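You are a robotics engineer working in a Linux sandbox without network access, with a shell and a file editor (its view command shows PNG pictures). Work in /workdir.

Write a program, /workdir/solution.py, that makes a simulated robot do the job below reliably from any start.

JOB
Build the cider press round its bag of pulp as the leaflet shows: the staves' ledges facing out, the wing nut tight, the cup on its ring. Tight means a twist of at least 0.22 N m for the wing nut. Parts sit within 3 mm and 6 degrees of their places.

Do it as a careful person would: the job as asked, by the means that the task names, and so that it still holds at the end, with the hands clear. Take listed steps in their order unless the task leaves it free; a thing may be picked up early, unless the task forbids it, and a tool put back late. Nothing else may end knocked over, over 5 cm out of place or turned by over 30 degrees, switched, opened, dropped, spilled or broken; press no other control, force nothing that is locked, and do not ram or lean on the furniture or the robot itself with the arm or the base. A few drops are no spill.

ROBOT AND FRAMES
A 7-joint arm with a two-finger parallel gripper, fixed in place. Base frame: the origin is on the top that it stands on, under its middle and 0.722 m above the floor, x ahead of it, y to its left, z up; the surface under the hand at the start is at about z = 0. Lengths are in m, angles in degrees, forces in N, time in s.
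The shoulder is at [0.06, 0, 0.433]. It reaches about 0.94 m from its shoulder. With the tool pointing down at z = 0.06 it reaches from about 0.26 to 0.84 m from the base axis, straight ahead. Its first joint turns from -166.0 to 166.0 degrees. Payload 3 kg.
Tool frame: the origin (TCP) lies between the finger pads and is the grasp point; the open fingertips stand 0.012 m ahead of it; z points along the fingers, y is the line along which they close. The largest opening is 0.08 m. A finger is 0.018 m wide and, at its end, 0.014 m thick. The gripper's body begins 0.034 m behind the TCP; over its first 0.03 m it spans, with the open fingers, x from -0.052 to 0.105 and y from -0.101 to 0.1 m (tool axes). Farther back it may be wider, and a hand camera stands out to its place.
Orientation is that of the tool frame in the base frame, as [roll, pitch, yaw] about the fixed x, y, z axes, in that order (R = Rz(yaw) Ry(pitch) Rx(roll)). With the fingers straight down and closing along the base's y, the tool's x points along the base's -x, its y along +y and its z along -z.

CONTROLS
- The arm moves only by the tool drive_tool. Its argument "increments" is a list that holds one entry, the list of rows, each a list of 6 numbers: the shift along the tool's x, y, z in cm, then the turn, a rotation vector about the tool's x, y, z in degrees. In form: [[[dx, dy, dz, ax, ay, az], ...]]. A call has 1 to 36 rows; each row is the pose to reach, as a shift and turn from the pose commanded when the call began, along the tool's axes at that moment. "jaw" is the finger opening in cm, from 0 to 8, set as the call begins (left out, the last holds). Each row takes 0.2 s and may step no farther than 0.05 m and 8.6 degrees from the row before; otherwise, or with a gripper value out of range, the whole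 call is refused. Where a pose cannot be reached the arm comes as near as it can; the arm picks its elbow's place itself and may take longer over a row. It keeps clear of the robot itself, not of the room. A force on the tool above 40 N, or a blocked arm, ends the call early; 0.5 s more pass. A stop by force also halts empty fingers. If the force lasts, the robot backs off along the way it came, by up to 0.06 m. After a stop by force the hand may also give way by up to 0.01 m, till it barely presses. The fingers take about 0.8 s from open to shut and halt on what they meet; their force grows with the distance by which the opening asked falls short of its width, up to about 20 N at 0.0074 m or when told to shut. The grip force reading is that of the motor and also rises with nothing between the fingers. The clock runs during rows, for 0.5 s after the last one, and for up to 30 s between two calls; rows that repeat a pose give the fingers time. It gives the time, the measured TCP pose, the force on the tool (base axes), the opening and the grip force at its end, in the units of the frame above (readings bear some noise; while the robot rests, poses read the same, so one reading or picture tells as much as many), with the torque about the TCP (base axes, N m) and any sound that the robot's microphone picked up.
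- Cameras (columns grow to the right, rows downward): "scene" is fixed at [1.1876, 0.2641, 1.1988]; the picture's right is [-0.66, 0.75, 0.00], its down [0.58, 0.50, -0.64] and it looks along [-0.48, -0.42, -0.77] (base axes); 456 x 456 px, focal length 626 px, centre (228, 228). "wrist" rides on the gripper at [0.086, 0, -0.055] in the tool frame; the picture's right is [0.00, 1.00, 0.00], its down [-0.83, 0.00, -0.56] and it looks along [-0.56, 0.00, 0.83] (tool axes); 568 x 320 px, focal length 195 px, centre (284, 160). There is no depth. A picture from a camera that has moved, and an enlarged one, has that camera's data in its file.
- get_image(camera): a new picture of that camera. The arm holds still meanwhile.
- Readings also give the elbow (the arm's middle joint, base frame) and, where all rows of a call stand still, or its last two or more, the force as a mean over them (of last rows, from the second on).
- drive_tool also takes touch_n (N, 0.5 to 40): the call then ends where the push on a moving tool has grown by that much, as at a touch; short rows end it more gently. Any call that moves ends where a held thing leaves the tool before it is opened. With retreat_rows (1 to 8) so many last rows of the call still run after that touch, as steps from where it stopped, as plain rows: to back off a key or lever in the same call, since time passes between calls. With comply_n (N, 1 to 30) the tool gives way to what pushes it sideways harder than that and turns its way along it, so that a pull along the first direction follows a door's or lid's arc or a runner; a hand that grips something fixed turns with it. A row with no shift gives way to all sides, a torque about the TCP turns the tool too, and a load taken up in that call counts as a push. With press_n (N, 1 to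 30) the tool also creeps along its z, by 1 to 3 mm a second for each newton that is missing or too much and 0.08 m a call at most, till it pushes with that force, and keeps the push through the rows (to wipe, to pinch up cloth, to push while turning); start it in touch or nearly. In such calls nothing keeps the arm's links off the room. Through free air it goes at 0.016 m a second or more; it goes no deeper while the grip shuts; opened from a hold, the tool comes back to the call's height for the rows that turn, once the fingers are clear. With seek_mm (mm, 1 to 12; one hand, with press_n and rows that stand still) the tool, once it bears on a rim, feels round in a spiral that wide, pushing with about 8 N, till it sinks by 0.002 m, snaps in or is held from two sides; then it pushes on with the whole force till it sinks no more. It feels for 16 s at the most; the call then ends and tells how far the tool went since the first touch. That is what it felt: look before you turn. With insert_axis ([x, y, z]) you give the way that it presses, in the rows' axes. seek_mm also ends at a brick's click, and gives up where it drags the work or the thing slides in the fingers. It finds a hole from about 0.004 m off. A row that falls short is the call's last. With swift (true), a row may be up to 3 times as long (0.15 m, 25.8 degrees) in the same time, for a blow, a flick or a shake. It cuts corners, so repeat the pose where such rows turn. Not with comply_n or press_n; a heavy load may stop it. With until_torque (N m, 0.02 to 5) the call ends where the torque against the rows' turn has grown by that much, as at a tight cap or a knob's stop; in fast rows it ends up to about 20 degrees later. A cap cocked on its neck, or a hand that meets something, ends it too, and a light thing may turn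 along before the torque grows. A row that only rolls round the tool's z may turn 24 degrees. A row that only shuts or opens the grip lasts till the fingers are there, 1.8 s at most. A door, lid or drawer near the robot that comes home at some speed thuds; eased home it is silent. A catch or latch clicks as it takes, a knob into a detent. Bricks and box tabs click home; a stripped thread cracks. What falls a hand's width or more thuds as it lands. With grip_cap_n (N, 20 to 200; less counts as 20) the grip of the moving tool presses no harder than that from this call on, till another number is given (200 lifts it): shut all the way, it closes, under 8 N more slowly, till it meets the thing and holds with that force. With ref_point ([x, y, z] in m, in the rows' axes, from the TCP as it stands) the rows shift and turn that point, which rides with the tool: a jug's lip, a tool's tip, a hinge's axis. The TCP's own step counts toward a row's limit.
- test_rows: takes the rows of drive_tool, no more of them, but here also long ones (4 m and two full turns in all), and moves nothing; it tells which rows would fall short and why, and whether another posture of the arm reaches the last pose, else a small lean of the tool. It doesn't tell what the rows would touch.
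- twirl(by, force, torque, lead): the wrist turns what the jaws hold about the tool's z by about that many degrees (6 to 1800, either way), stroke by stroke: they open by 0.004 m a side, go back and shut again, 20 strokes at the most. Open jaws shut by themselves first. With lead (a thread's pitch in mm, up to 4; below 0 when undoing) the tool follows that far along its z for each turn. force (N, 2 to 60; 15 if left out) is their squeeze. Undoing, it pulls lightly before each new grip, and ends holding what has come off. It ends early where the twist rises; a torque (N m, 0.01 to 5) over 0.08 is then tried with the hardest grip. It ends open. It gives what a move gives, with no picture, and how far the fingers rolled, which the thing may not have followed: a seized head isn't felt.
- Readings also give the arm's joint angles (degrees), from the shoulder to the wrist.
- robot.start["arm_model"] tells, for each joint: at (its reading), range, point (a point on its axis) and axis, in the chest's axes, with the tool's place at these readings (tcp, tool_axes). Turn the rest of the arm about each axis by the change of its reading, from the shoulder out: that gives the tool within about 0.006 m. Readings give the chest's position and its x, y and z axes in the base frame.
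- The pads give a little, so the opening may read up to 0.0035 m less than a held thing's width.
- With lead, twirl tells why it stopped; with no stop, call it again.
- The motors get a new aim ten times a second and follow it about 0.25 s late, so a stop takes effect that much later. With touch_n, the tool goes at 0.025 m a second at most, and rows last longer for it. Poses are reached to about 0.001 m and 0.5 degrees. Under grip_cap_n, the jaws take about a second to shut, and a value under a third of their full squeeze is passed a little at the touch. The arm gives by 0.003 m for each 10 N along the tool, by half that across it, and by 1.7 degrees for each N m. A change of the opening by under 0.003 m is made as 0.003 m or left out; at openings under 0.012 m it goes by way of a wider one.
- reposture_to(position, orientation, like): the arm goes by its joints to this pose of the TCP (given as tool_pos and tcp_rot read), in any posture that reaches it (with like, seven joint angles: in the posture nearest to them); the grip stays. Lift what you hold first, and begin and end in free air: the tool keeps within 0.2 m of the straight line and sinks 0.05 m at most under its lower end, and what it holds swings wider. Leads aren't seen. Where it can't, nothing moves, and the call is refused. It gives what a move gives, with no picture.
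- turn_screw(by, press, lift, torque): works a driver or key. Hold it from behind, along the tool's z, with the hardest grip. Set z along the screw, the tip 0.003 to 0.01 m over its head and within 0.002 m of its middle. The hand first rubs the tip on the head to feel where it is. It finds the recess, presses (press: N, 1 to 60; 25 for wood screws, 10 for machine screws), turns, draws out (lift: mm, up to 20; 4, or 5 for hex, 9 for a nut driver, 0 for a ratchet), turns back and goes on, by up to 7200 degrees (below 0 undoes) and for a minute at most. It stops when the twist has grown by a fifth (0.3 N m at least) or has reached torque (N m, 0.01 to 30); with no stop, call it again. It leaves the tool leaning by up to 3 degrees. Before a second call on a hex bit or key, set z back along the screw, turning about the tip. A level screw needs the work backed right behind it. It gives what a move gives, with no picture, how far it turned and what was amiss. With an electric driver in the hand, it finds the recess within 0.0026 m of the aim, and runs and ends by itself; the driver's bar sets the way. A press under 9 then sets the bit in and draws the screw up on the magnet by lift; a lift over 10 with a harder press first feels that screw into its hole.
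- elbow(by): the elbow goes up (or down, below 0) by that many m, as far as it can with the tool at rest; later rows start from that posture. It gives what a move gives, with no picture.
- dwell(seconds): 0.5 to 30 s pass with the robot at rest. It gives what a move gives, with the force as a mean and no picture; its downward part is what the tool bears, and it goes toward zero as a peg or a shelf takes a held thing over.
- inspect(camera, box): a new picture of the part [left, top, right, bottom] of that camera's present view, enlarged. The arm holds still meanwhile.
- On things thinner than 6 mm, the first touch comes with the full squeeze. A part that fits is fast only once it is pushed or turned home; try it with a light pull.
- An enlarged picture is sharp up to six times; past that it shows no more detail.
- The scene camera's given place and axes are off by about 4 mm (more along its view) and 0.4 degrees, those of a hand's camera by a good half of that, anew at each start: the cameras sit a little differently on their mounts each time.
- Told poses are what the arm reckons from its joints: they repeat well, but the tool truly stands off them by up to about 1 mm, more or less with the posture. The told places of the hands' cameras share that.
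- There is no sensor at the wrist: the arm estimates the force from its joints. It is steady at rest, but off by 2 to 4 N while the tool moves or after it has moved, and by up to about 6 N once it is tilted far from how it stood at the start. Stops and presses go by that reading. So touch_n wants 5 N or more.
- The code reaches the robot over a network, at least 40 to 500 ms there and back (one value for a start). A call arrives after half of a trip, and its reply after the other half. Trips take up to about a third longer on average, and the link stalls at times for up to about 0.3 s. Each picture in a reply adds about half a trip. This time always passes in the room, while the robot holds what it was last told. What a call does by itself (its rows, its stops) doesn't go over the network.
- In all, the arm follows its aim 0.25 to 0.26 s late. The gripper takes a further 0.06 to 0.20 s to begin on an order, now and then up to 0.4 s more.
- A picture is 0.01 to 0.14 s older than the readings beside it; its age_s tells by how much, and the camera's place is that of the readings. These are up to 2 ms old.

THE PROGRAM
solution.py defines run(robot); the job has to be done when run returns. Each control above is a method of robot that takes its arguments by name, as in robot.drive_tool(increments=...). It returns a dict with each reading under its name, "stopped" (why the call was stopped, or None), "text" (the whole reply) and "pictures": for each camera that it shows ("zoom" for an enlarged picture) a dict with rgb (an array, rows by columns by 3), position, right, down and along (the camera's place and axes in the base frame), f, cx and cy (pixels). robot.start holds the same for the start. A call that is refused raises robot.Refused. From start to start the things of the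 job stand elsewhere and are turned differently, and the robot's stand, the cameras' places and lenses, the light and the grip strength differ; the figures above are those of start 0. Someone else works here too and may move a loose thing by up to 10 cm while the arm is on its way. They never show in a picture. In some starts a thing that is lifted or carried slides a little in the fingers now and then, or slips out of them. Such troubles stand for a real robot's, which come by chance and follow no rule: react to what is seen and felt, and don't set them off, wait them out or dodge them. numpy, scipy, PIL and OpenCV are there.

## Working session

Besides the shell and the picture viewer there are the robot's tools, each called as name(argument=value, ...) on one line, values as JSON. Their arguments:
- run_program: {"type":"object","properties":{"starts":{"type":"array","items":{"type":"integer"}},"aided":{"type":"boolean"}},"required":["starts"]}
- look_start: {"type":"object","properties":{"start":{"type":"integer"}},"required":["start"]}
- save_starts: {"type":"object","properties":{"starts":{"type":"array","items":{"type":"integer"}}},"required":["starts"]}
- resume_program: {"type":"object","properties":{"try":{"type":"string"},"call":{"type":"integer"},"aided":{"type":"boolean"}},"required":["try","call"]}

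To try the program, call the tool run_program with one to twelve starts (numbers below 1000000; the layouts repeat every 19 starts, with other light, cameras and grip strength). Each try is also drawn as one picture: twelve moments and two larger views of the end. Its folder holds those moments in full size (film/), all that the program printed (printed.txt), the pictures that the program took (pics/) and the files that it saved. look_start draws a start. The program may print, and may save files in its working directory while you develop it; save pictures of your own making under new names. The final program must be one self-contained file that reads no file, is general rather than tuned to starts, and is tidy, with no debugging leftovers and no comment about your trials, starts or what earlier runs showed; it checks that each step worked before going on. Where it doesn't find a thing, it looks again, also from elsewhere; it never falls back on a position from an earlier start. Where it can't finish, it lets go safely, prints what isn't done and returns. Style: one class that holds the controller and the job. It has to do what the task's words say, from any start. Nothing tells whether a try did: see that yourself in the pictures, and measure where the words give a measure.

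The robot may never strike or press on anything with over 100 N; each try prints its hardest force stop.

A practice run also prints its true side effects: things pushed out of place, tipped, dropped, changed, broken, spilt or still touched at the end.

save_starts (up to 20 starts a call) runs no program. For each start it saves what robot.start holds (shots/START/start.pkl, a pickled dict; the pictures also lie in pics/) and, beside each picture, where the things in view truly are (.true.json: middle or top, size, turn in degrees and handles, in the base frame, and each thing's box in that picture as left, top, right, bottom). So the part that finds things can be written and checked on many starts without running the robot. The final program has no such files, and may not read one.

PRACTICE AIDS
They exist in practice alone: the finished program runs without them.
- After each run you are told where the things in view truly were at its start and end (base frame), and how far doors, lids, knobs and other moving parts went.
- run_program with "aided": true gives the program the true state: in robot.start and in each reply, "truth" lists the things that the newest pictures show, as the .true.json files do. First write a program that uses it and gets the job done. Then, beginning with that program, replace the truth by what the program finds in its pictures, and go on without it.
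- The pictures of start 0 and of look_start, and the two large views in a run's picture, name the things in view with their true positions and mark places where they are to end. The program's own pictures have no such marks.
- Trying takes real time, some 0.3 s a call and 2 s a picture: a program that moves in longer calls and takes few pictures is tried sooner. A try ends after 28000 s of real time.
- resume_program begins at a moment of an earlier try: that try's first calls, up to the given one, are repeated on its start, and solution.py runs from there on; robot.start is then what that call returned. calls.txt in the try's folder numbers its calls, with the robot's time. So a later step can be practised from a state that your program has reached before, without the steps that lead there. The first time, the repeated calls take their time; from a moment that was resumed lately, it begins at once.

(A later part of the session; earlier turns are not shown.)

```bash
cd /workdir && cat dev/p4_shapes.py dev/p4b_grips.py
```

```text
# ---------------------------------------------------------------- the things, drawn in mm

def around(solids, count):
    return [carry(turn(Z, 360 * k / count), solid) for k in range(count) for solid in solids]


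def stand_shape():
    socket = [box(68, 71, -20, 20, 65, 83), box(50.7, 53.4, -16.7, 16.7, 65, 83),
              box(53.4, 68, 16.7, 20, 65, 83), box(53.4, 68, -20, -16.7, 65, 83)]
    spout = [box(80, 106, -12.1, 12.1, 61.5, 65), box(84, 106, 9.2, 12.1, 65, 73), box(84, 106, -12.1, -9.2, 65, 73)]
    return make_shape([box(-95, 150, -88, 88, 0, 15.8), lathe((86.2, 58), (86.2, 65), sides=48),
                       *tube(82.1, 86.2, 65, 76.2, 48, skip=1), *spout, *around(socket, 8)],
                      [lathe((62, 15), (62, 58)), lathe((46, 65), (50, 80), (50, 139), (45, 147)),
                       lathe((6, 147), (6, 219), (4, 222), sides=12)], circles=[(117, 18.3, 28.5, 1)])


def mat_shape():
    """The green mat with the rack and the leaflet that stand on it."""
    ribs = [box(162 + 66 * k, 203 + 66 * k, y - 3.3, y + 3.3, 9, 25) for k in range(4) for y in (136, 157.4, 204, 225.4)]
    leaflet = [(x, y, z) for x in (-410, 11) for y, z in ((-62, 13), (-218, 285), (-221, 283), (-65, 9))]
    easel = [(x, y, z) for x in (-410, 11) for y, z in ((-70, 9), (-259, 9), (-215, 270))]
    return make_shape([box(-469, 469, -259, 259, 0, 9), *ribs, leaflet], [easel], piece=12, grain=7, above=11)


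def stave_shape():
    tongue = [(x, y, z) for y in (-15.9, 15.9)
              for x, z in ((-6.5, 83), (1.7, 83), (1.7, 101), (-0.8, 105), (-5.2, 105), (-6.5, 103.5))]
    return make_shape([box(-6.5, 6.5, -15.9, 15.9, 0, 83), np.array(tongue)], grain=3)


def nut_shape():
    wing = [carry(shift(z=16.5) @ turn(Y, 90), lathe((5.6, 14), (5.6, 48), sides=16)),
            carry(shift(54, 0, 16.5), lathe((4.2, -9), (9, -4), (9, 4), (4.2, 9), sides=16))]
    return make_shape([lathe((15, 0), (15, 26)), *around(wing, 2)],
                      circles=[(0, 26, 6.3, 1), (0, 0, 6.3, -1)], piece=5)


SHAPES = {
    "mat": mat_shape(),
    "stand": stand_shape(),
    "stave": stave_shape(),
    "hoop": make_shape([*tube(65.3, 68.5, 0, 16, 48), *around([box(68.5, 90, -7, 7, 0, 16)], 2)]),
    "half plate": make_shape([lathe((51.2, 0), (51.2, 11), sides=20, start=-82.2, end=82.2),
                              box(19, 33, -35.5, 35.5, 11, 28)]),
    "block": make_shape([box(-43, 43, -10, 10, 0, 20)]),
    "disc": make_shape([lathe((28, 0), (28, 12))], circles=[(0, 12, 6.9, 1), (0, 0, 6.9, -1)]),
    "wing nut": nut_shape(),
    "cup": make_shape([lathe((24.2, 0), (24.5, 33.5)), lathe((26.3, 33.5), (26.3, 36))], circles=[(0, 36, 22.6, 1)]),
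    "pedestal": make_shape([], [box(-200, 147, -122, 222, 58, 100), lathe((100, 0), (100, 58)),
                                carry(shift(-165, 180), lathe((45, 100), (35, 1200), sides=12))], grain=8),
}


MAT_SIZE = np.array([0.938, 0.518])
MAT_HEIGHT = 0.009
TRAY = np.r_[lathe((88, 60), (88, 80)), [(0, 0, 222)]] * MM


def make_thing(name, at):
    return Record(name=name, shape=SHAPES[name], pose=at, seat=None, lost=False)


def corners_of(thing):
    return carry(thing.pose, thing.shape.corners)


def middle_of(thing):
    return carry(thing.pose, thing.shape.centre)


def fingers(opening):
    inner = opening / 2
    return around([box(-9, 9, inner, inner + 14, -7, 12),
                   np.r_[box(-9, 9, inner + 2, inner + 14, -7, -7), box(-10.5, 10.5, inner + 2, inner + 27, -35, -24)]], 2)


@lru_cache(maxsize=None)
def finger_shape(opening):
    """What the fingers hide from the hand's camera, with some margin."""
    return make_shape([], [(solid[:, None] + box(-1.5, 1.5, -0.5, 0.5, -1.5, 1.5)).reshape(-1, 3)
                           for solid in fingers(opening)], grain=25)


@lru_cache(maxsize=None)
def hand_shape(opening, sweep=0):
    """The hand in the tool frame, its fingers that many mm apart, with the room that it sweeps in backing off."""
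    body = np.r_[box(-18, 18, -96, 96, -33, -33), box(-21, 21, -105, 105, -45, -45), box(-32, 32, -105, 105, -112, -100)]
    camera = np.array([(92 + x, y, -63 + z) for y in (-16, 16) for x, z in ((20, -3), (3, 20), (-20, 3), (-3, -20))])
    bracket = np.r_[box(20, 20, -9, 9, -100, -86), box(85, 85, -9, 9, -74, -58)]
    flange = np.r_[lathe((48, -155), (48, -108), sides=10), box(-27, 27, -96, -96, -155, -108)]
    solids = [*fingers(opening), body, box(-53, -30, -17, 17, -80, -42), camera, bracket, flange]
    return make_shape([], [np.r_[solid, solid - sweep * Z] for solid in solids], grain=200)


# Balls that cover the hand on its way: centre in the tool frame (mm), radius (mm).
HAND_BALLS = np.array([*[(0, y, -2, 24) for y in (-40, -14, 14, 40)],
                       *[(0, y, z, 36) for y in (-80, -40, 0, 40, 80) for z in (-52, -92)],
                       (-38, 0, -62, 30), (92, 0, -63, 25), (55, 0, -80, 22), (0, -55, -130, 52)]) * MM
CAMERA = shift(0.0856, 0, -0.0537) @ turn(Y, -34.2) @ turn(Z, 90)
SIGHT = pose(CAMERA[:3, 3]) @ turn(Y, -19)
ROLLS = np.arange(-204.0, 116.0, 6.0)
EASY_POSTURE = np.array([0, -10, 0, 105, 0, 75, 0])
JOINT_WEIGHTS = np.array([1, 1, 0.7, 0.8, 0.5, 0.5, 0.25])
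WRIST_SIZE = np.array([568, 320])


# ---------------------------------------------------------------- grips and places, in mm

PAD_POINTS = np.array([(x, 0, z) for x in np.arange(-7.5, 8) for z in np.arange(-6, 11.5)])
ALL_ROUND, FROM_ABOVE = range(-180, 180, 10), range(-60, 61, 10)
ROUND = ("disc", "cup")


def pinches(frame, width, faces, xs, zs, tilts, final=()):
    """Grips that close along the frame's y on faces (x0, x1, z0, z1), with the TCP at each x and z.

    The hand leans by the tilt toward the frame's x. Only at the final tilts may it put a part in its seat.
    """
    grips, faces = [], np.array(faces)[:, None]
    frame = pose(frame[:3, 3] * MM, frame[:3, :3])
    for tilt, roll in product(tilts, (0, 180)):
        axes = turn(Y, tilt) @ turn(X, 180) @ turn(Z, roll)
        for x, z in product(xs, zs):
            pad = (carry(axes, PAD_POINTS) + (x, 0, z))[:, [0, 2]]
            contact = pad[((pad >= faces[..., [0, 2]]) & (pad < faces[..., [1, 3]])).all(2).any(0)]
            firmness = np.linalg.norm(contact.std(0)) if len(contact) > 5 else 0
            if firmness > 2 and len(contact) > 7 * min(np.ptp(faces[0, 0, :2]), 7):
                grips.append(Record(pose=frame @ shift(x * MM, 0, z * MM) @ axes, width=width * MM,
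                                    contact=carry(frame, MM * np.insert(contact.mean(0), 1, 0)),
                                    final=tilt in final, clear=None, cost=(7 / firmness) ** 2 / (1 + (width > 45))))
    return grips


def round_pinches(width, height, zs, yaws, final=()):
    return [grip for yaw in yaws for grip in pinches(turn(Z, yaw), width, [(-0.5, 0.5, 0, height)], [0], zs, FROM_ABOVE, final)]


@lru_cache(maxsize=None)
def grips_for(name):
    """All grips on a part, the firmest and best balanced first."""
    if name == "stave":
        side, back = [(-6.5, 6.5, 0, 83), (-6.5, 1.7, 83, 103)], [(-15.9, 15.9, 0, 83)]
        grips = [*pinches(np.eye(4), 31.8, side, (-2, 1.5, 7), (90, 97), FROM_ABOVE, range(0, 51)),
                 *pinches(np.eye(4), 31.8, side, (8.5, 10, 11.5), (72, 78), range(0, 61, 10), range(0, 51)),
                 *pinches(np.eye(4), 31.8, side, (-9.5, -7, 0, 7, 9.5), (70, 50, 25), ALL_ROUND, range(0, 51)),
                 *pinches(shift(-2.4) @ turn(Z, 90), 8.2, [(-15.9, 15.9, 83, 101)], (-8, 0, 8), (97, 101), ALL_ROUND),
                 *pinches(turn(Z, 90), 13, back, (-10, 0, 10), (70, 50, 25), ALL_ROUND)]
    elif name == "hoop":
        grips = [*[grip for yaw in (0, 180) for grip in
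                   pinches(turn(Z, yaw), 14, [(68.5, 90, 0, 16)], (80, 83), (14, 17), FROM_ABOVE, range(-30, 31))],
                 *[grip for yaw in (30, 60, 90, 120, 150) for side in (0, 180) for grip in
                   pinches(turn(Z, yaw + side) @ shift(66.9) @ turn(Z, 90), 5.0, [(-9, 9, 0, 16)], [0], (14, 17), (-20, 0, 20))]]
    elif name == "half plate":
        rib, across = [(-35.5, 35.5, 11, 28)], shift(26) @ turn(Z, 90)
        grips = [*pinches(across, 14, rib, (-22, -20, 20, 22), (30, 31.5, 33, 34.5), FROM_ABOVE, FROM_ABOVE),
                 *pinches(across, 14, rib, (-28, 0, 28), (25, 28), FROM_ABOVE),
                 *pinches(shift(26), 71, [(-7, 7, 11, 28)], [0], (27, 30), FROM_ABOVE)]
    elif name == "block":
        grips = pinches(np.eye(4), 20, [(-43, 43, 0, 20)], (-34, -26, -20, 0, 20, 26, 34), (15, 18, 21), FROM_ABOVE, FROM_ABOVE)
    elif name == "disc":
        grips = round_pinches(56, 12, (13.5, 15, 16.5), range(0, 180, 20), range(-40, 41))
    elif name == "cup":
        grips = round_pinches(52, 36, (26, 32, 38), range(0, 180, 20), FROM_ABOVE)
        for yaw, tilt in product(range(0, 360, 20), range(-25, 26, 5)):
            wall = turn(Z, yaw) @ shift(23.5) @ turn(Z, 90)
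            for grip in pinches(wall, 5.6, [(-9, 9, 0, 36)], [tilt / 8], [37], [tilt], [tilt]):
                grips.append(grip)
                grip.cost, grip.clear = grip.cost + 4, True
    else:
        grips = [*round_pinches(30, 26, [20], [0], [0]), *round_pinches(30, 26, [16], [0]), *round_pinches(30, 26, (16, 20), (-25, 25))]
    middle = SHAPES[name].core.mean(0)
    for grip in grips:
        grip.cost += np.linalg.norm(grip.contact - middle) / 0.05
    return sorted(grips, key=lambda grip: grip.cost)


@lru_cache(maxsize=None)
def lone_part(name):
    return make_clutter([make_thing(name, np.eye(4))])


def clears_part(name, grip):
    """Whether the hand can come into that grip without meeting the part itself."""
    if grip.clear is None:
        hand = hand_shape(round(grip.width / MM) + 5, 60)
        grip.clear = clearance(hand, grip.pose, lone_part(name)) > 0.8 * MM
    return grip.clear


def seat(name, yaw, place, symmetry, *ways):
    """Where a part belongs in the stand's frame, and the ways there as offsets from that place."""
    def at(offset):
        return turn(Z, yaw) @ pose(np.add(place, offset) * MM)

    return Record(name=name, pose=at(0), ways=[[at(offset) for offset in [*way, 0]] for way in ways],
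                  twins=[turn(Z, a) for a in range(0, 360, symmetry)])


LEAFLET = [
    *[seat("stave", yaw, (60.7, 0, 65.5), 360, [(3, 0, 112), (0, 0, 22)], [(22, 0, 45), (0, 0, 22)])
      for yaw in (0, 90, 180, 270, 45, 135, 225, 315)],
    seat("hoop", 0, (0, 0, 148.5), 180, [(0, 0, 90), (0, 0, 28)]),
    *[seat("half plate", yaw, (0.8, 0, 146.5), 360, [(4, 0, 60), (0.4, 0, 29)]) for yaw in (0, 180)],
    *[seat("block", yaw, (0, 19, 174), 180, [(0, 4, 55), (0, 0, 8)]) for yaw in (0, 180)],
    seat("disc", 0, (0, 0, 194), 20, [(0, 0, 60), (0, 0, 33)]),
    seat("wing nut", 0, (0, 0, 216), 30, [(0, 0, 44), (0, 0, 11)]),
    seat("cup", 0, (117, 0, 18.5), 5, *[[far * heading(side) + 70 * Z, near * heading(side) + 3.5 * Z, 3.5 * Z]
                                        for near, far, sides in ((32, 45, (0, -30, 30)), (34, 60, (-55, 55)), (46, 78, (-77, 77)))
                                        for side in sides]),
]


def site(at, ways=None, seat=None, stations=None):
    """A pose at which a part lies or is to lie, with what is known of how the hand can serve it there."""
    return Record(pose=at, ways=ways, seat=seat, stations={} if stations is None else stations)


def squared(at):
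    """The attitude, turned by the least that brings one of its axes upright."""
    up = at[:3, np.abs(at[2, :3]).argmax()]
    return pose(axes=Rotation.align_vectors([Z * np.sign(up[2])], [up])[0].as_matrix() @ at[:3, :3])


def presses(name, at, count, rng):
    """Ways to press on a part's top and so drag it: tool pose, opening and whether it can turn the part.

    First come those with both fingertips far apart, then that many by chance with one.
    """
    corners = SHAPES[name].corners
    heights = carry(squared(at), corners)[:, 2]
    top = carry(at, corners[heights > heights.max() - MM])
    middle, axes = top.mean(0), np.linalg.svd(top - top.mean(0))[2][:2]
    size = np.ptp(top @ axes.T, axis=0)
    for tilt, yaw in product(range(-40, 41, 10), () if name in ROUND else (90, 270)):
        attitude = turn(Z, bearing(axes[0]) + yaw) @ turn(Y, tilt) @ turn(X, 180)
        yield pose(middle) @ attitude @ shift(-0.009 * np.sign(tilt), 0, -0.012), np.clip(size[0] - 0.036, 0.012, 0.05), True
    for opening in rng.choice([0, 0.04, 0.08], count):
        attitude = turn(heading(rng.uniform(0, 360)), rng.uniform(0, 45)) @ turn(Z, rng.uniform(0, 360)) @ turn(X, 180)
        tips = carry(attitude, hand_shape(round(opening / MM)).corners)
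        tips = tips[tips[:, 2] < tips[:, 2].min() + 0.0003]
        place = middle + (rng.uniform(-1, 1, 2) * np.clip(size / 2 - 0.007, 0, 0.014 if name in ROUND else 0.03)) @ axes
        yield pose(place - tips.mean(0)) @ attitude, opening, False


def misfit(stand, seat, at):
    """Distance and angle by which a part at that pose is off its seat; the nut may be anywhere on its thread."""
    off = inverse(stand @ seat.pose) @ at
    slip = carry(off, SHAPES[seat.name].centre) - SHAPES[seat.name].centre
    distance = np.linalg.norm(slip * (1, 1, 0.05 if seat.name == "wing nut" else 0.7))
    return distance, angle(off[:3, 2], Z) if len(seat.twins) > 2 else min(gap(off, twin)[1] for twin in seat.twins)
```

```bash
cd /workdir && cat dev/p5_find.py
```

```text
# ---------------------------------------------------------------- finding things

CELL = 0.0025
PAD = 64
LEVEL = MAT_HEIGHT / 2
UPRIGHT, FLAT, ON_EDGE = np.eye(4), turn(Y, -90), turn(X, 90)

# For each part: how many there are, and its rests as (attitude, span and step of its turn).
PARTS = {
    "stand": (1, [(UPRIGHT, 360, 4)]),
    "hoop": (1, [(UPRIGHT, 180, 5)]),
    "half plate": (2, [(UPRIGHT, 360, 6)]),
    "wing nut": (1, [(UPRIGHT, 180, 5)]),
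    "cup": (1, [(UPRIGHT, 1, 1)]),
    "disc": (1, [(UPRIGHT, 1, 1)]),
    "block": (2, [(UPRIGHT, 180, 6)]),
    "stave": (8, [(UPRIGHT, 360, 15), (FLAT, 180, 5), (ON_EDGE, 180, 5)]),
}


def is_green(rgb):
    red, green, blue = np.moveaxis(rgb + 8, -1, 0)
    return (green > 0.91 * red) & (green > 1.16 * blue)


def lattice(frame, half_x, half_y, cell):
    """Points of a level grid round the frame's origin."""
    xs, ys = np.meshgrid(np.arange(-half_x, half_x, cell), np.arange(-half_y, half_y, cell))
    return carry(frame, np.stack([xs, ys, 0 * xs], -1))


def ground(mat, points, border=0.0):
    """Height of the table or the mat under the points."""
    return MAT_HEIGHT * (np.abs(carry(inverse(mat.pose), points)[..., :2]) < MAT_SIZE / 2 + border).all(-1)


def guess_mat(views):
    """The level pose at which the mat covers most of the green in the pictures."""
    best = (-np.inf, None)
    for yaw in np.arange(0, 180, 1.5):
        cells = lattice(shift(0.3, 0, MAT_HEIGHT) @ turn(Z, yaw), 1.0, 1.0, 0.01)
        if yaw == 0:
            seen = np.array([in_frame(v, cells) for v in views])
            green = np.sum([is_green(sample(v, cells)) for v in views] * seen, 0) / (seen.sum(0) + 0.5)
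            green, corner = np.maximum(green - 0.3, -0.05).astype(np.float32), cells[0, 0, :2]
        turned = cv2.remap(green, ((cells[..., :2] - corner) / 0.01).astype(np.float32), None, cv2.INTER_LINEAR)
        cover = cv2.blur(turned, tuple(np.rint(MAT_SIZE / 0.01).astype(int)), borderType=cv2.BORDER_CONSTANT)
        if cover.max() > best[0]:
            best = (cover.max(), pose(cells.reshape(-1, 3)[cover.argmax()] * (X + Y)) @ turn(Z, yaw))
    return best[1]


def edge_field(views, cells, height):
    """The edges on which the pictures agree in a level plane: two parts for level ones, one for upright ones."""
    rows, columns = cells.shape[:2]
    plane = np.c_[cells[0, 1] - cells[0, 0], cells[1, 0] - cells[0, 0], cells[0, 0] + height * Z]
    total, count = np.zeros((rows, columns, 3), np.float32), np.ones((rows, columns, 1), np.float32)
    for view in views:
        lens = np.array([[view.f, 0, view.centre[0]], [0, view.f, view.centre[1]], [0, 0, 1]])
        warp = lens @ view.pose[:3, :3].T @ (plane - np.outer(view.pose[:3, 3], Z))
        flat, seen = (cv2.warpPerspective(image, warp, (columns, rows), flags=cv2.INTER_LINEAR | cv2.WARP_INVERSE_MAP)
                      for image in (cv2.GaussianBlur(view.image, None, 0.7), np.ones(view.size[::-1], np.uint8)))
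        seen = cv2.erode(seen, np.ones((5, 5)))
        x, y, w, h = cv2.boundingRect(seen)
        if w:
            part = np.s_[y:y + h, x:x + w]
            level = 8 * (cv2.blur(flat[part], (7, 7)) + 20)
            gx, gy = (cv2.Sobel(flat[part], -1, *order) / level for order in ((1, 0), (0, 1)))
            a, b = (cv2.transform(g, np.ones((1, 3))) for g in (gy * gy - gx * gx, -2 * gx * gy))
            size = np.sqrt(cv2.magnitude(a, b)) + 1e-6
            under = np.float32((view.pose[:3, 3] - cells[0, 0]) @ plane[:, :2] / CELL ** 2)
            u, v = np.arange(x, x + w, dtype="f") - under[0], np.arange(y, y + h, dtype="f")[:, None] - under[1]
            upright = (a * (u * u - v * v) + b * 2 * u * v) / (u * u + v * v + 100)
            total[part] += cv2.merge([a, b, upright]) * (seen[part] / (size * (size + 0.06)))[..., None]
            count[part] += seen[part][..., None]
    return (total / count).astype(np.float16)


def resting(shape, attitude):
    """The pose in which the shape, so turned, rests on z = 0 with its middle over the origin."""
    corners = carry(attitude, shape.corners)
    return shift(*-(corners.min(0) + corners.max(0))[:2] / 2, -corners[:, 2].min()) @ attitude


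def outline(shape, rest):
    """Edge pieces of a resting shape that show from above: place, direction and weight."""
    mid, along = carry(rest, shape.mid), unit(shape.half @ rest[:3, :3].T)
    eyes = [0.45 * Z + 0.2 * heading(a) for a in range(20, 380, 45)]
    share = np.mean([showing(shape, carry(inverse(rest), eye)) & ~hidden(shape, rest, eye, mid) for eye in eyes], 0)
    keep = np.random.default_rng(0).permutation(np.flatnonzero(share > 0.3))[:90]
    weight = share * np.linalg.norm(shape.half, axis=1) * (1 - 0.3 * np.abs(along[:, 2]))
    return mid[keep], along[keep], weight[keep] / weight[keep].sum()


def propose(name, rests, planes, cells, most):
    """Poses at which the part's outline agrees best with the edge planes, the best first."""
    shape, proposals = SHAPES[name], []
    across = bearing(cells[0, 1] - cells[0, 0])
    rows, columns = cells.shape[:2]
    for attitude, span, step in rests:
        rest = resting(shape, attitude)
        mid, along, weight = outline(shape, rest)
        best, best_yaw = np.zeros((rows, columns), np.float32), np.zeros((rows, columns))
        for yaw in range(0, span, step):
            offsets = np.rint(carry(turn(Z, yaw), mid) / [CELL, CELL, LEVEL]).astype(int) + [PAD, PAD, 0]
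            sectors = np.where(np.abs(along[:, 2]) > 0.7, 12, np.rint((bearing(along.T) + yaw) / 15) % 12).astype(int)
            score = np.zeros((rows, columns), np.float32)
            for (x, y, level), sector, w in zip(offsets, sectors, weight.astype(np.float32)):
                score += w * planes(level, sector)[y:y + rows, x:x + columns]
            best_yaw[score > best] = yaw
            best = np.maximum(best, score)
        peaks = np.argwhere((best == cv2.dilate(best, np.ones((9, 9)))) & (best > 0))
        peaks = peaks[np.argsort(-best[tuple(peaks.T)])[:most]]
        for r, c in peaks:
            proposals.append(((best[r, c] - best[tuple(peaks[-1])]) / 255,
                              pose(cells[r, c]) @ turn(Z, across + best_yaw[r, c]) @ rest))
    return sorted(proposals, key=lambda proposal: -proposal[0])


def edge_planes(views, cells, mat):
    """A function that gives the edge strengths at a level over the ground, in one of 12 directions or upright."""
    on_mat = ground(mat, cells)[..., None] > 0
    field = lru_cache(maxsize=None)(lambda level: edge_field(views, cells, level * LEVEL))

    @lru_cache(maxsize=None)
    def planes(level, sector):
        edges = np.where(on_mat, field(level + 2), field(level)) @ np.float32(heading(30 * sector) if sector < 12 else Z)
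        return np.pad((255 * np.clip(edges, 0, 1) ** 0.7).astype(np.uint8), PAD)

    return planes


def overlap(a, b):
    """Whether two things would take up the same room."""
    for one, other in ((a, b), (b, a)):
        points = carry(inverse(other.pose) @ one.pose, one.shape.core)
        points = points[((points > other.shape.low) & (points < other.shape.high)).all(1) & (other.name != "mat" or points[:, 2] > 0.012)]
        if np.sum(depth_in(other.shape, points).min(1, initial=0.0) < -MM) > 0.04 * min(len(a.shape.core), len(b.shape.core)):
            return True
    return False


def on_brink(thing, mat):
    """Whether the thing lies over the mat's edge or the rack, where it may be tilted."""
    corners = carry(thing.pose, thing.shape.corners)
    rack = (np.abs(carry(inverse(mat.pose), corners)[:, :2] - (0.28, 0.18)) < (0.13, 0.06)).all(1)
    return rack.any() or ground(mat, corners, 0.003).max() > ground(mat, corners, -0.003).min()


def likenesses(thing):
    """The thing, and the ways round that a stave can be mistaken for."""
    if thing.name != "stave":
        return [thing]
    flips = [Z] if abs(thing.pose[2, 2]) > 0.7 else [X, Y, Z]
    middle = pose(thing.shape.centre)
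    return [thing, *[make_thing("stave", thing.pose @ middle @ turn(axis, 180) @ inverse(middle)) for axis in flips]]


def sinking(thing, mat):
    """How far the thing reaches into the ground."""
    points = carry(thing.pose, thing.shape.skin)
    return (ground(mat, points, -0.002) - points[:, 2]).max()


def grounded(thing, mat):
    """Takes the small errors of tilt and height out of the fit of a part that rests on the ground."""
    at = pose(middle_of(thing)) @ squared(thing.pose) @ pose(-thing.shape.centre)
    if np.linalg.norm(carry(at, thing.shape.corners) - corners_of(thing), axis=1).max() > 0.002:
        at = thing.pose
    lift = sinking(make_thing(thing.name, at), mat)
    if abs(lift) < 0.003 and thing.name != "stand":
        thing.pose = shift(z=lift) @ at
    return thing


def examine(guess, views, known, mat, rng, bias=1.0):
    """The best fit of a part that was proposed at about that pose; another way round must beat it by the bias."""
    best = refit(make_thing(guess.name, guess.pose), views, known, leeway(2.5, 0.7, 0.3, 5), rng)
    if on_brink(guess, mat) or best.support < SURE:
        tilted = refit(make_thing(guess.name, guess.pose), views, known, leeway(4, 5, 7, 6), rng)
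        best = tilted if tilted.support > 1.1 * best.support else best
    if best.support > 0.3 and best.name == "stave":
        fits = [refit(t, views, known, leeway(1.5, 1, 1.5, 3), rng) for t in likenesses(best)]
        log_likeness(fits, views)
        best = max(fits, key=lambda t: t.support * (bias if t is best else 1))
    return grounded(best, mat)


def find_parts(wanted, views, cells, known, mat, rng):
    """Finds, over the cells, as many as it can of the wanted parts (name: count)."""
    planes, found = edge_planes(views, cells, mat), []
    for name, count in wanted.items():
        taken, fits = [*known, *found], []
        for score, at in propose(name, PARTS[name][1], planes, cells, 30):
            thing = make_thing(name, shift(z=ground(mat, carry(at, SHAPES[name].centre))) @ at)
            enough = len(best_apart(fits, count, SURE)) == count
            if len(fits) > 2 * count + 5 or (enough and score < fits[-1].score - 0.03):
                break
            if not any(overlap(thing, t) for t in taken):
                fits.append(examine(thing, views, taken, mat, rng))
                fits[-1].score = fits[-2].score if enough else score
        chosen = best_apart([t for t in fits if not any(overlap(t, other) for other in taken)], count, LIKELY)
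        log(name, [round(t.support, 2) for t in chosen], [(round(t.support, 2), any(overlap(t,c) for c in chosen)) for t in fits if not any(t is c for c in chosen)])
        found += chosen
    return found


def best_apart(fits, count, least):
    """The best borne out of the fits, no two of them in one place."""
    chosen = []
    for thing in sorted(fits, key=lambda t: -t.support):
        if len(chosen) < count and thing.support > least and not any(overlap(thing, t) for t in chosen):
            chosen.append(thing)
    return chosen

SURE, LIKELY = 0.6, 0.42
```

```bash
cd /workdir && cat dev/p6_control.py
```

```text
# ---------------------------------------------------------------- the controller and the job

RUN_UP = np.array([1.5, 1.5, 5]) * MM
PITCH, STROKE, TIGHT = 1.6 * MM, (-80, 100), 0.45
Mishap, Impasse = InterruptedError, LookupError


class CiderPress:
    """Drives the robot through the leaflet's steps."""

    def __init__(self, robot):
        self.robot = robot
        self.random = np.random.default_rng(0)
        self.limits = np.array(robot.start["arm_model"]["range"]).T
        self.mount = np.eye(4)
        self.things = [make_thing("pedestal", np.eye(4))]
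        self.focal = robot.start["pictures"]["wrist"]["f"]
        self.caution, self.failed, self.shunned, self.tight = 1.0, [], [], False
        self.mat = self.stand = None
        self.held = self.hold = self.grip = None
        self.opening = robot.start["width"]
        self.note(robot.start)
        self.aim = self.above = self.tool

    # ------------------------------------------------------------ moving

    def note(self, reply):
        self.tool = pose(reply["tool_pos"], Rotation.from_euler("xyz", reply["tcp_rot"], degrees=True).as_matrix())
        self.joints = np.array(reply["joint angles"])
        self.force, self.torque = np.array(reply["ft_force"]), np.array(reply["ft_torque"])
        self.width = reply["width"]
        self.stopped = reply["stopped"]
        self.reply = reply
        log_stop(self)
        if self.held and self.width < max(self.grip.width - 0.005, 0.3 * self.grip.width):
            part, self.held, self.aim = self.held, None, self.tool
            part.pose, part.lost = self.tool @ self.hold, True
            raise Mishap(f"the {part.name} slipped out of the fingers")

    def rows(self, poses):
        twists = [twist_between(np.eye(4), inverse(self.aim) @ p) for p in poses]
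        return [[np.r_[100 * t[:3], np.degrees(t[3:])].round(4).tolist() for t in twists]]

    def move(self, *targets, stride=0.025, swing=7.0, rest=0, **options):
        """Moves the tool in straight lines. Only a move that feels its way (options) may be stopped."""
        poses = [self.aim]
        for target in targets:
            start = poses[-1]
            distance, degrees = gap(start, target)
            count = int(max(distance / stride, degrees / swing)) + 1
            poses += [twisted(start, twist_between(start, target) * (k + 1) / count) for k in range(count)]
        poses = poses[1:] + poses[-1:] * rest
        while poses:
            part, poses = poses[:36], poses[36:]
            self.note(self.robot.drive_tool(increments=self.rows(part), **options))
            distance, degrees = gap(self.tool, part[-1])
            if self.stopped or distance > 0.008 or degrees > 4:
                self.aim = self.tool
                if options:
                    return
                self.shunned.append(poses[-1] if poses else part[-1])
                raise Mishap(f"the hand did not get where it was to go: {self.stopped}")
            self.aim = part[-1]

    def jaws(self, opening, **options):
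        self.opening = min(opening, 0.08)
        self.move(self.aim, jaw=round(100 * self.opening, 3), **options)

    def travel(self, joints):
        """Takes the arm to that posture through free air."""
        clutter = self.clutter()
        route = self.route(self.joints, joints, clutter)
        if route is None:
            self.shunned.append(link_poses(joints)[7])
            raise Mishap("no free way for the arm")
        for posture in route:
            self.swing_to(posture)

    def swing_to(self, joints, splits=2):
        """Goes to the posture by the joints, in stages where the tool's path would bulge or sag."""
        places = link_poses(np.linspace(self.joints, joints, 9))[:, 7, :3, 3]
        bulge = np.linalg.norm(places - np.linspace(places[0], places[-1], 9), axis=1).max()
        if bulge > 0.14 or places[:, 2].min() < places[[0, -1], 2].min() - 0.03:
            self.swing_to((self.joints + joints) / 2, splits)
            self.swing_to(joints, splits)
            return
        target = link_poses(joints)[7]
        angles, self.above = Rotation.from_matrix(target[:3, :3]).as_euler("xyz", degrees=True), None
        try:
            reply = self.robot.reposture_to(position=target[:3, 3].tolist(), orientation=angles.tolist(), like=joints.tolist())
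        except self.robot.Refused:
            log("refused", self.joints, joints, splits)
            if splits:
                self.swing_to((self.joints + joints) / 2, splits - 1)
                self.swing_to(joints, splits - 1)
            else:
                self.move(*link_poses(np.linspace(self.joints, joints, 6))[1:, 7], stride=0.015, swing=5)
                self.above = self.aim
            return
        self.note(reply)
        log_swing(self, joints)
        arrived = not self.stopped and gap(self.tool, target)[0] < 0.01
        self.aim = self.above = target if arrived else self.tool
        if not arrived:
            self.shunned.append(target)
            raise Mishap(f"the arm was stopped on its way: {self.stopped}")

    # ------------------------------------------------------------ room for the arm and the hand

    def others(self, *skipped):
        return [t for t in self.things if t is not self.held and not any(t is s for s in skipped)]

    def clutter(self, *skipped):
        return make_clutter(self.others(*skipped))

    def floor(self, points):
        """Height up to which the room under the points counts as taken."""
        return ground(self.mat, points, 0.004) if self.mat else np.full(points.shape[:-1], 0.29)

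    def room(self, centres, sizes, clutter):
        """The least free space round a set of balls (..., ball, 3)."""
        above = centres[..., 2] - self.floor(centres)
        return (np.minimum(clutter.tree.query(centres, distance_upper_bound=0.15)[0], above) - sizes).min(-1)

    def arm_room(self, joints, clutter):
        """Free space round the arm's links, and between the hand and the arm."""
        frames = link_poses(joints)
        balls = arm_balls(frames)
        hand = np.einsum("nij,kj->nki", frames[:, 7, :3, :3], HAND_BALLS[:, :3]) + frames[:, None, 7, :3, 3]
        outer, sizes = np.concatenate([balls[:, 10:], hand], 1), np.r_[BALL_SIZE[10:], HAND_BALLS[:, 3]]
        column = np.clip(outer[..., 2:], 0.1, SHOULDER[2]) * Z + SHOULDER * (X + Y)
        girth = np.interp(outer[..., 2], (0.12, 0.2), (0.078, 0.06))
        to_column = (np.linalg.norm(outer - column, axis=2) - girth - sizes).min(1)
        to_arm = np.linalg.norm(outer[:, :, None] - balls[:, None, :4], axis=3) - BALL_SIZE[:4] - sizes[:, None]
        to_wrist = np.linalg.norm(hand[:, :, None] - balls[:, None, 7:11], axis=3) - BALL_SIZE[7:11] - HAND_BALLS[:, 3:]
        to_itself = np.minimum(to_column, to_arm.min((1, 2))) - 0.014 * self.caution
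        return np.minimum.reduce([self.room(balls, BALL_SIZE, clutter), to_itself, to_wrist.min((1, 2)) + 0.02])

    def air(self, tools, clutter):
        """Free space round the hand, and what it carries, at tool poses on its way."""
        balls = HAND_BALLS
        if self.held:
            points = carry(self.hold, self.held.shape.marks)
            balls = np.r_[balls, np.c_[points, np.full(len(points), 0.006)]]
        centres = np.einsum("nij,kj->nki", tools[:, :3, :3], balls[:, :3]) + tools[:, None, :3, 3]
        return self.room(centres, balls[:, 3], clutter)

    def hand_room(self, tool, opening, clutter, sweep=0):
        """Free space round the hand's true shape, up to 0.02 m. The fingertips may go near the ground."""
        hand = hand_shape(round(opening / MM), sweep)
        corners = carry(tool, hand.corners)
        height = corners[:, 2] - self.floor(corners)
        least = min(0.02, np.where(hand.corners[:, 2] > 0, 8 * (height - 0.7 * MM), height).min())
        return least if least < 0 else clearance(hand, tool, clutter, least)

    def strain(self, joints):
        """How awkward postures are: near the joints' ends, stretched, or with the elbow aside."""
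        spare = np.minimum(joints - self.limits[0], self.limits[1] - joints)
        return (np.sum(np.maximum(1 - spare / 25, 0) ** 2, -1) + np.maximum(1 - joints[..., 3] / 55, 0) ** 2 * 3
                + (np.maximum(joints[..., 3] - 152, 0) / 8) ** 2 + (joints[..., 2] / 110) ** 2 + (joints[..., 4] / 200) ** 2)

    def postures(self, *tools):
        """The rows of postures that take the tool through those poses, the easiest first."""
        joints = np.stack([solve_arm(tool, ROLLS).reshape(-1, 7) for tool in tools], 1)
        valid = ((joints > self.limits[0] + 4) & (joints < self.limits[1] - 4)).all((1, 2)) & (joints[..., 3] > 36).all(1)
        joints = joints[valid & (np.abs(np.diff(joints, axis=1)) < 50).all((1, 2))]
        return joints[np.argsort(self.strain(joints).max(1))]

    def freedom(self, joints, clutter):
        """Free space round the arm, the hand and its load in each posture."""
        return np.minimum(self.air(link_poses(joints)[:, 7], clutter), self.arm_room(joints, clutter) + 0.012)

    def free_stretch(self, start, end, ends, clutter):
        """How far a line of postures keeps its height and its distance, or at least gains them near the route's ends."""
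        joints = np.linspace(start, end, int(np.abs(end - start).max() / 2) + 3)
        places = link_poses(joints)[:, 7, :3, 3]
        gone = np.linalg.norm(places[:, None] - ends.places, axis=2)
        needed = np.minimum(0.022, (ends.freedom - 0.003 + 0.1 * gone).min(1))
        lowest = np.minimum(0.18, (ends.places[:, 2] - 0.01 + 0.3 * gone).min(1))
        blocked = np.flatnonzero((self.freedom(joints, clutter) < needed) | (places[:, 2] < lowest))
        return joints[max(blocked[0] - 3, 0)] if len(blocked) else end

    def raised(self, joints, height):
        """The posture most like that one with the tool higher up, and nearer to a handy reach."""
        tool = link_poses(joints)[7]
        out = (tool[:3, 3] - SHOULDER) * (X + Y)
        inward = np.clip(0.45 - np.linalg.norm(out), -height, height) * unit(out) / 2
        options = np.r_[self.postures(pose(inward + height * Z) @ tool)[:, 0], [joints]]
        return options[np.argmin(np.abs(options - joints).max(1)[:-1] + 10 * self.strain(options[:-1])) if len(options) > 1 else 0]

    def route(self, start, end, clutter):
        """The postures by which to go to the end: by way of raised ones, or else as two trees of them find."""
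        both = np.array([start, end])
        ends = Record(places=link_poses(both)[:, 7, :3, 3], freedom=self.freedom(both, clutter))
        trees = [[start]], [[end]]

        def grow(tree, aim):
            path = min(tree, key=lambda path: np.linalg.norm((path[-1] - aim) * JOINT_WEIGHTS))
            tree.append([*path, self.free_stretch(path[-1], aim, ends, clutter)])
            return tree[-1][-1]

        for attempt in range(400):
            side = attempt % 2
            if attempt < 7:
                aim = self.raised(both[side], 0.07 * ((attempt + 1) // 2)) if attempt else start
            else:
                near = trees[side][self.random.integers(len(trees[side]))][-1]
                toward = (both[1 - side] - near) * self.random.random((16, 7)) + self.random.normal(0, 30, (16, 7))
                aims = np.clip(near + toward * self.random.uniform(0.2, 1), self.limits[0] + 6, self.limits[1] - [6, 6, 6, 16, 6, 6, 6])
                aim = aims[np.argmax(np.minimum(self.freedom(aims, clutter), 0.07))]
            aim = grow(trees[side], aim)
            if grow(trees[1 - side], aim) is aim:
                path, route = [*trees[0][-1], *trees[1][-1][-2::-1]], []
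                while len(path) > 1:
                    path = path[next((k for k in range(len(path) - 1, 1, -1)
                                      if self.free_stretch(path[0], path[k], ends, clutter) is path[k]), 1):]
                    route.append(path[0])
                return route
        return None

    # ------------------------------------------------------------ looking

    def snap(self, points=None, margin=0.01):
        """A picture by the hand's camera, enlarged to the points, or to all above the fingers."""
        box_ = np.array([93, 0, 475, 215])
        if points is not None:
            camera = Record(pose=self.tool @ CAMERA @ self.mount, f=self.focal, centre=WRIST_SIZE / 2)
            pixels = project(camera, points)
            pad = margin * camera.f / np.linalg.norm(points - camera.pose[:3, 3], axis=1).min()
            low, high = np.clip([pixels.min(0) - pad, pixels.max(0) + pad], 0, WRIST_SIZE)
            half = WRIST_SIZE * np.clip(((high - low) / WRIST_SIZE).max(), 1 / 6, 1) / 2
            middle = np.clip((low + high) / 2, half, WRIST_SIZE - half)
            box_ = np.r_[middle - half, middle + half]
        picture = self.robot.inspect(camera="wrist", box=np.round(box_).astype(int).tolist())["pictures"]["zoom"]
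        view = make_view(picture, self.mount)
        self.aim = self.tool = view.tool = view.told @ inverse(CAMERA)
        view.blockers = [Record(shape=finger_shape(round(self.width / MM)), pose=view.tool)]
        return view

    def face(self, point, eyes, merit=None):
        """Takes the camera to the best of the eyes that it can reach, looking at the point."""
        clutter, options = self.clutter(), []
        for k, eye in enumerate(eyes):
            along = unit(point - eye)
            side = unit(np.cross(along, [0.6, 0.8, 0.01]))
            frame = pose(eye, np.c_[side, np.cross(along, side), along])
            tools = np.array([frame @ turn(Z, roll) @ inverse(SIGHT) for roll in range(0, 360, 30)])
            for tool in tools[self.air(tools, clutter) > 0.02]:
                joints = self.postures(tool)[:12, 0]
                if len(joints):
                    cost = self.strain(joints) + np.abs(joints - self.joints).max(1) / 70
                    options.append((cost.min() - (0 if merit is None else merit[k]), joints[cost.argmin()]))
        for _, joints in sorted(options, key=lambda option: option[0])[:40]:
            if self.arm_room(joints[None], clutter)[0] > 0.02 and self.route(self.joints, joints, clutter):
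                try:
                    self.travel(joints)
                    return True
                except Mishap as mishap:
                    print(f"Setback: {mishap}.")
        return False

    def survey_spots(self):
        """Points of the table to look at: those on or near the mat as the scene camera shows it."""
        spots = np.array([(x, y, 0) for x in np.arange(-0.3, 0.95, 0.2) for y in np.arange(-0.9, 0.95, 0.2)])
        reach = np.linalg.norm(spots[:, :2] - SHOULDER[:2], axis=1)
        spots = spots[(reach > 0.13) & (reach < 0.9)]
        scene = make_view(self.robot.start["pictures"]["scene"])
        cells = np.stack([*np.meshgrid(np.arange(-0.5, 1.2, 0.01), np.arange(-1.2, 1.2, 0.01)), np.zeros((240, 170))], -1)
        green = is_green(sample(scene, cells)) & in_frame(scene, cells) & (np.linalg.norm(cells, axis=2) < 1.1)
        green = cv2.morphologyEx(green.astype(np.uint8), cv2.MORPH_OPEN, np.ones((5, 5)))
        if green.sum() > 1000:
            spots = spots[cKDTree(cells[green > 0]).query(spots)[0] < 0.19]
        return spots

    def survey(self, scatter=0.0):
        """Pictures of the whole table from above."""
        views, spots = [], [spot + self.random.normal(0, scatter, 3) * (X + Y) for spot in self.survey_spots()]
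        while spots:
            here = (self.tool @ CAMERA)[:3, 3]
            spot = spots.pop(int(np.argmin([np.linalg.norm((s - here)[:2]) + 0.3 * np.radians(bearing(s - SHOULDER))
                                            for s in spots])))
            outward = unit((spot - SHOULDER) * (X + Y))
            aside = np.array([0, -0.1, 0.1, -0.2, 0.2, 0.3])
            if self.face(spot, [spot + 0.45 * Z + a * outward for a in aside], -6 * np.abs(aside)):
                views.append(self.snap())
        return views
```

```bash
cd /workdir && cat dev/p7_plan.py
```

```text
    # ------------------------------------------------------------ choosing grips

    def station(self, name, ways, grip, clutter, seated):
        """How the hand can serve a part at the end of one of its ways: come or go open, go or come loaded."""
        tool = ways[0][-1] @ grip.pose
        if tool[2, 2] > -0.45 or not clears_part(name, grip):
            return None
        least, options = self.caution * (1.3 if seated else 2.5) * MM, []
        for play in (0.002, 0.004) if seated else (0.0035, 0.006, 0.01):
            opening = min(grip.width + 2 * play, 0.08)
            room = self.hand_room(tool, opening, clutter, 70)
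            if room < least:
                break
            options.append((0.006 / room + (0.002 if seated else 0.006) / play, opening, room))
        if not options or not len(self.postures(tool)):
            return None
        cost, opening, room = min(options)
        cost += 2 * (1 + tool[2, 2]) + 2 * (seated and name == "stave" and grip.pose[0, 0] < 0)
        for rank, way in enumerate(ways):
            parts = [twisted(a, twist_between(a, b) * share) for a, b in zip(way, way[1:]) for share in (0, 0.4, 0.7, 0.9)]
            if any(self.hand_room(at @ grip.pose, grip.width, clutter) < least for at in parts):
                continue
            if name != "cup" and seated or self.lifts_clear(name, parts, way[-1], clutter):
                for back in (0.1, 0.06):
                    joints = self.reach(clutter, tool @ shift(z=-back), tool, *[at @ grip.pose for at in way[-2::-1]])
                    if joints is not None:
                        cost += self.strain(joints).max() + 0.3 * rank + 5 * (0.1 - back)
                        return Record(way=way, opening=opening, room=room, back=back, joints=joints, cost=cost)
        return None

    def reach(self, clutter, *tools):
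        """The easiest postures that take the tool through those poses, from the first in free air."""
        shunned = any(np.less(gap(tool, other), (0.02, 12)).all() for tool in tools for other in self.shunned)
        if not shunned and self.air(tools[0][None], clutter)[0] > 0.01 * self.caution - 0.014:
            joints = self.postures(*tools)
            for row in joints[:len(joints) * 3 // 4 + 1:len(joints) // 16 + 1]:
                if self.arm_room(row, clutter).min() > 0.01 * self.caution:
                    return row
        return None

    def lifts_clear(self, name, poses, rest, clutter):
        least = min(clearance(SHAPES[name], rest, clutter) - MM, 0.004)
        return all(clearance(SHAPES[name], at, clutter) >= least for at in poses)

    def ways_to(self, at, grip):
        """Ways by which a loose part can come down to that pose, or be lifted from it."""
        back = -(at @ grip.pose)[:3, 2] * (X + Y)
        raised = [[shift(z=height) @ at, at] for height in (0.13, 0.07)]
        return raised + [[pose(0.1 * back + 0.09 * Z) @ at, pose(0.05 * back + 0.012 * Z) @ at, shift(z=0.008) @ at, at]]

    def served(self, name, site, grip, clutter):
        key = (site.pose @ grip.pose + 1).round(4).tobytes()
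        if key not in site.stations:
            site.stations[key] = self.station(name, site.ways or self.ways_to(site.pose, grip), grip, clutter, bool(site.seat))
        return site.stations[key]

    def best_move(self, name, start, goals, clutter):
        """The best grip and ways to take a part from its start to one of the goals."""
        best, tried = None, 0
        for grip in grips_for(name):
            if best and (tried > 30 or grip.cost + 2 > best.cost):
                break
            if goals[0].seat and not grip.final or any(grip is other for other in self.failed):
                continue
            pick = self.served(name, start, grip, clutter)
            for goal in goals if pick else ():
                if best and grip.cost + pick.cost + 0.9 > best.cost:
                    break
                drop = self.served(name, goal, grip, clutter)
                if drop and (not best or grip.cost + pick.cost + drop.cost < best.cost):
                    best = Record(grip=grip, pick=pick, drop=drop, goal=goal, cost=grip.cost + pick.cost + drop.cost)
            tried += bool(pick and best)
        return best

    def chain(self, name, start, levels, clutter):
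        """The first of the moves that take a part through one site of each level, with the cost of the worst."""
        stages = levels[0]
        while stages:
            move = self.best_move(name, start, stages, clutter)
            if not move or len(levels) == 1:
                return move
            after = self.chain(name, move.goal, levels[1:], clutter)
            if after and after.pick.cost < 5:
                move.cost = max(move.cost, after.cost)
                return move
            stages = [stage for stage in stages if stage.stations is not move.goal.stations]
        return None

    def free_spot(self, thing, clutter):
        """A level, handy place with room all round, to set a part down and grip it anew."""
        spots = lattice(self.mat.pose @ shift(0, 0.07), 0.45, 0.3, 0.02).reshape(-1, 3)
        border = 0.1 if thing.name == "hoop" else 0.06
        spots = spots[ground(self.mat, spots, border) == ground(self.mat, spots, -border)]
        spots[:, 2] = ground(self.mat, spots)
        room = np.minimum(cKDTree(clutter.marks[:2].T).query(spots[:, :2])[0], 0.15)
        reach = np.linalg.norm((spots - SHOULDER)[:, :2], axis=1)
        return spots[np.argmax(room - 3 * (reach - 0.52) ** 2 + self.random.normal(0, 0.004, len(spots)))]

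    def stages(self, thing, seat, spot, attitude):
        """Sites for the part at that spot, at all turns."""
        rest, stations = resting(thing.shape, attitude), {}
        if thing.name in ROUND and abs(attitude[2, 2]) > 0.7:
            return [site(pose(spot) @ rest @ twin, stations=stations) for twin in seat.twins]
        return [site(pose(spot) @ turn(Z, yaw) @ rest) for yaw in range(0, 360, 30)]

    def seats(self, seat):
        """Sites for a part in its seat, each way round that it fits."""
        stand, stations = self.stand.pose, {}
        return [site(stand @ seat.pose @ twin, [[stand @ at @ twin for at in way] for way in seat.ways], seat, stations)
                for twin in seat.twins]

    def plan_drop(self, goal, seat):
        """How to put the part down as it lies in the fingers: at the goal if that can be done, else on a free spot."""
        part, clutter = self.held, self.clutter()
        grip = Record(pose=inverse(self.hold), width=self.grip.width, clear=True)
        choices = [self.seats(seat) if goal.seat else [site(goal.pose)]] if goal else []
        for attitude in (UPRIGHT, squared(part.pose)) * 3:
            choices.append(self.stages(part, seat, self.free_spot(part, clutter), attitude))
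        for sites, self.caution in product(choices, (1.0, 0.6, 0.3)):
            drops = [Record(**vars(drop), goal=place) for place in sites
                     for drop in [self.station(part.name, place.ways or self.ways_to(place.pose, grip), grip, clutter,
                                               bool(place.seat))] if drop]
            for drop in sorted(drops, key=lambda d: d.cost + np.abs(d.joints[-1] - self.joints).max() / 300)[:2]:
                if self.route(self.joints, drop.joints[-1], clutter):
                    return drop
        raise Impasse(f"there is nowhere to put the {part.name} down")

    def plan(self, things, seat, last=None):
        """The next move toward filling the seat, and the part that it is for.

        A part goes straight to the seat if it can, else by way of free spots, else it is first dragged clear.
        What the last move was meant to make possible is tried first.
        """
        name, rounds = seat.name, [(things, caution, (0, 1, 1, 2)) for caution in (1.0, 0.6, 0.3)]
        if last and last.goal and not last.goal.seat:
            rounds = [([last.thing], caution, (0, 1, 1)[:2 * last.depth - 1]) for caution in (1.0, 0.6)] + rounds
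        for parts, self.caution, depths in rounds:
            seats, clutter = self.seats(seat), self.clutter(*parts)
            easiest = min((grip.cost + drop.cost for grip in grips_for(name) if grip.final for goal in seats[:4]
                           for drop in [self.served(name, goal, grip, clutter)] if drop), default=None)
            if easiest is None:
                continue
            starts = [(thing, site(thing.pose), self.clutter(thing)) for thing in parts]
            options = []
            for depth, (thing, start, clutter) in product(depths, starts):
                spot, attitudes = self.free_spot(thing, clutter), [squared(thing.pose), UPRIGHT][2 - depth:]
                levels = [self.stages(thing, seat, spot, attitude) for attitude in attitudes]
                move = self.chain(name, start, [*levels, seats], clutter)
                if move:
                    move.thing, move.depth, move.cost = thing, depth, move.cost + 2.5 * depth
                    options.append(move)
                    if move.cost < easiest + 5 + 2.5 * depth:
                        break
            if options:
                return min(options, key=lambda option: option.cost)
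            for thing, _, clutter in starts if parts is things else ():
                move = self.plan_drag(thing, clutter)
                if move:
                    return move
        raise Impasse(f"there is no way to bring a {name} to its place")

    def cramp(self, name, at, clutter):
        """A rough measure of how much stands in the way of the plainest grips on a part at that pose."""
        grips = [grip for grip in grips_for(name) if at[2, :3] @ grip.pose[:3, 2] < -0.85]
        counts = [np.sum(gaps_to(hand_shape(round(grip.width / MM) + 8, 70), at @ grip.pose, clutter.marks) < 0.008)
                  for grip in grips[::len(grips) // 14 + 1]]
        return np.sqrt(min(counts)) + 40 * max(0.28 - np.linalg.norm((at[:3, 3] - SHOULDER)[:2]), 0)

    def slides(self, name, at, clutter):
        """The free ways for a part over the ground, as lists of motions, each with whether it turns."""
        middle, corners = carry(at, SHAPES[name].centre), SHAPES[name].corners
        level = ground(self.mat, middle)
        for toward, speed, twist in product(range(0, 360, 30), (0.015, 0.005), (0,) if name in ROUND else (0, -12, 12)):
            motions = []
            for k in range(9 if twist or speed > 0.01 else 0):
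                motion = pose(middle + k * speed * heading(toward)) @ turn(Z, k * twist) @ pose(-middle)
                if (ground(self.mat, carry(motion, middle), -0.01) < level * (k > 0)
                        or ground(self.mat, carry(motion @ at, corners)).max() > ground(self.mat, carry(at, corners)).max()
                        or not self.lifts_clear(name, [motion @ at], at, clutter)):
                    break
                motions.append(motion)
            yield motions, bool(twist)

    def drags(self, name, at, clutter):
        """The drags that the arm can make, each with the best hold for it."""
        holds = []
        for tool, opening, firm in presses(name, at, int(1000 / self.caution ** 2), self.random):
            room = self.hand_room(tool, opening, clutter, 70)
            joints = self.reach(clutter, tool @ shift(z=-0.08), tool) if room > 0.004 * self.caution and len(holds) < 150 else None
            if joints is not None:
                holds.append((0.01 / room + self.strain(joints).max() + 3 * (1 + tool[2, 2]) - firm, tool, opening, firm))
        holds.sort(key=lambda hold: hold[0])
        for motions, turns in self.slides(name, at, clutter):
            done = 1
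            for _, tool, opening, _ in [hold for hold in holds if hold[3] or not turns][:25]:
                tools = list(takewhile(lambda t: self.hand_room(t, opening, clutter, 70) > 0.004 * self.caution,
                                       (motion @ tool for motion in motions)))
                joints = None
                while len(tools) > done and joints is None:
                    joints = self.reach(clutter, tool @ shift(z=-0.08), tool, tools[len(tools) // 2], tools[-1])
                    tools = tools[:-2] if joints is None else tools
                for k in range(done, len(tools)):
                    yield Record(goal=None, tools=tools[:k + 1], opening=opening, end=motions[k] @ at, joints=joints)
                done = max(done, len(tools))
                if done >= len(motions):
                    break

    def plan_drag(self, thing, clutter):
        """The first of the drags that bring a cramped part to where it can be gripped."""
        name, untried = thing.name, [(0, thing.pose, None)]
        for _ in range(5):
            if not untried:
                break
            _, at, first = untried.pop(0)
            options = [(self.cramp(name, drag.end, clutter) + 0.2 * len(drag.tools)
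                        + on_brink(make_thing(name, drag.end), self.mat), drag.end, first or drag)
                       for drag in self.drags(name, at, clutter)]
            for _, end, drag in sorted(options, key=lambda option: option[0])[:25]:
                picks = (self.served(name, site(end), grip, clutter) for grip in grips_for(name)[::3])
                if any(pick and pick.cost < 4 / self.caution for pick in picks):
                    drag.thing = thing
                    return drag
            untried = sorted([option for option in untried + options if np.greater(gap(option[1], at), (0.025, 20)).any()],
                             key=lambda option: option[0])
        return None
```

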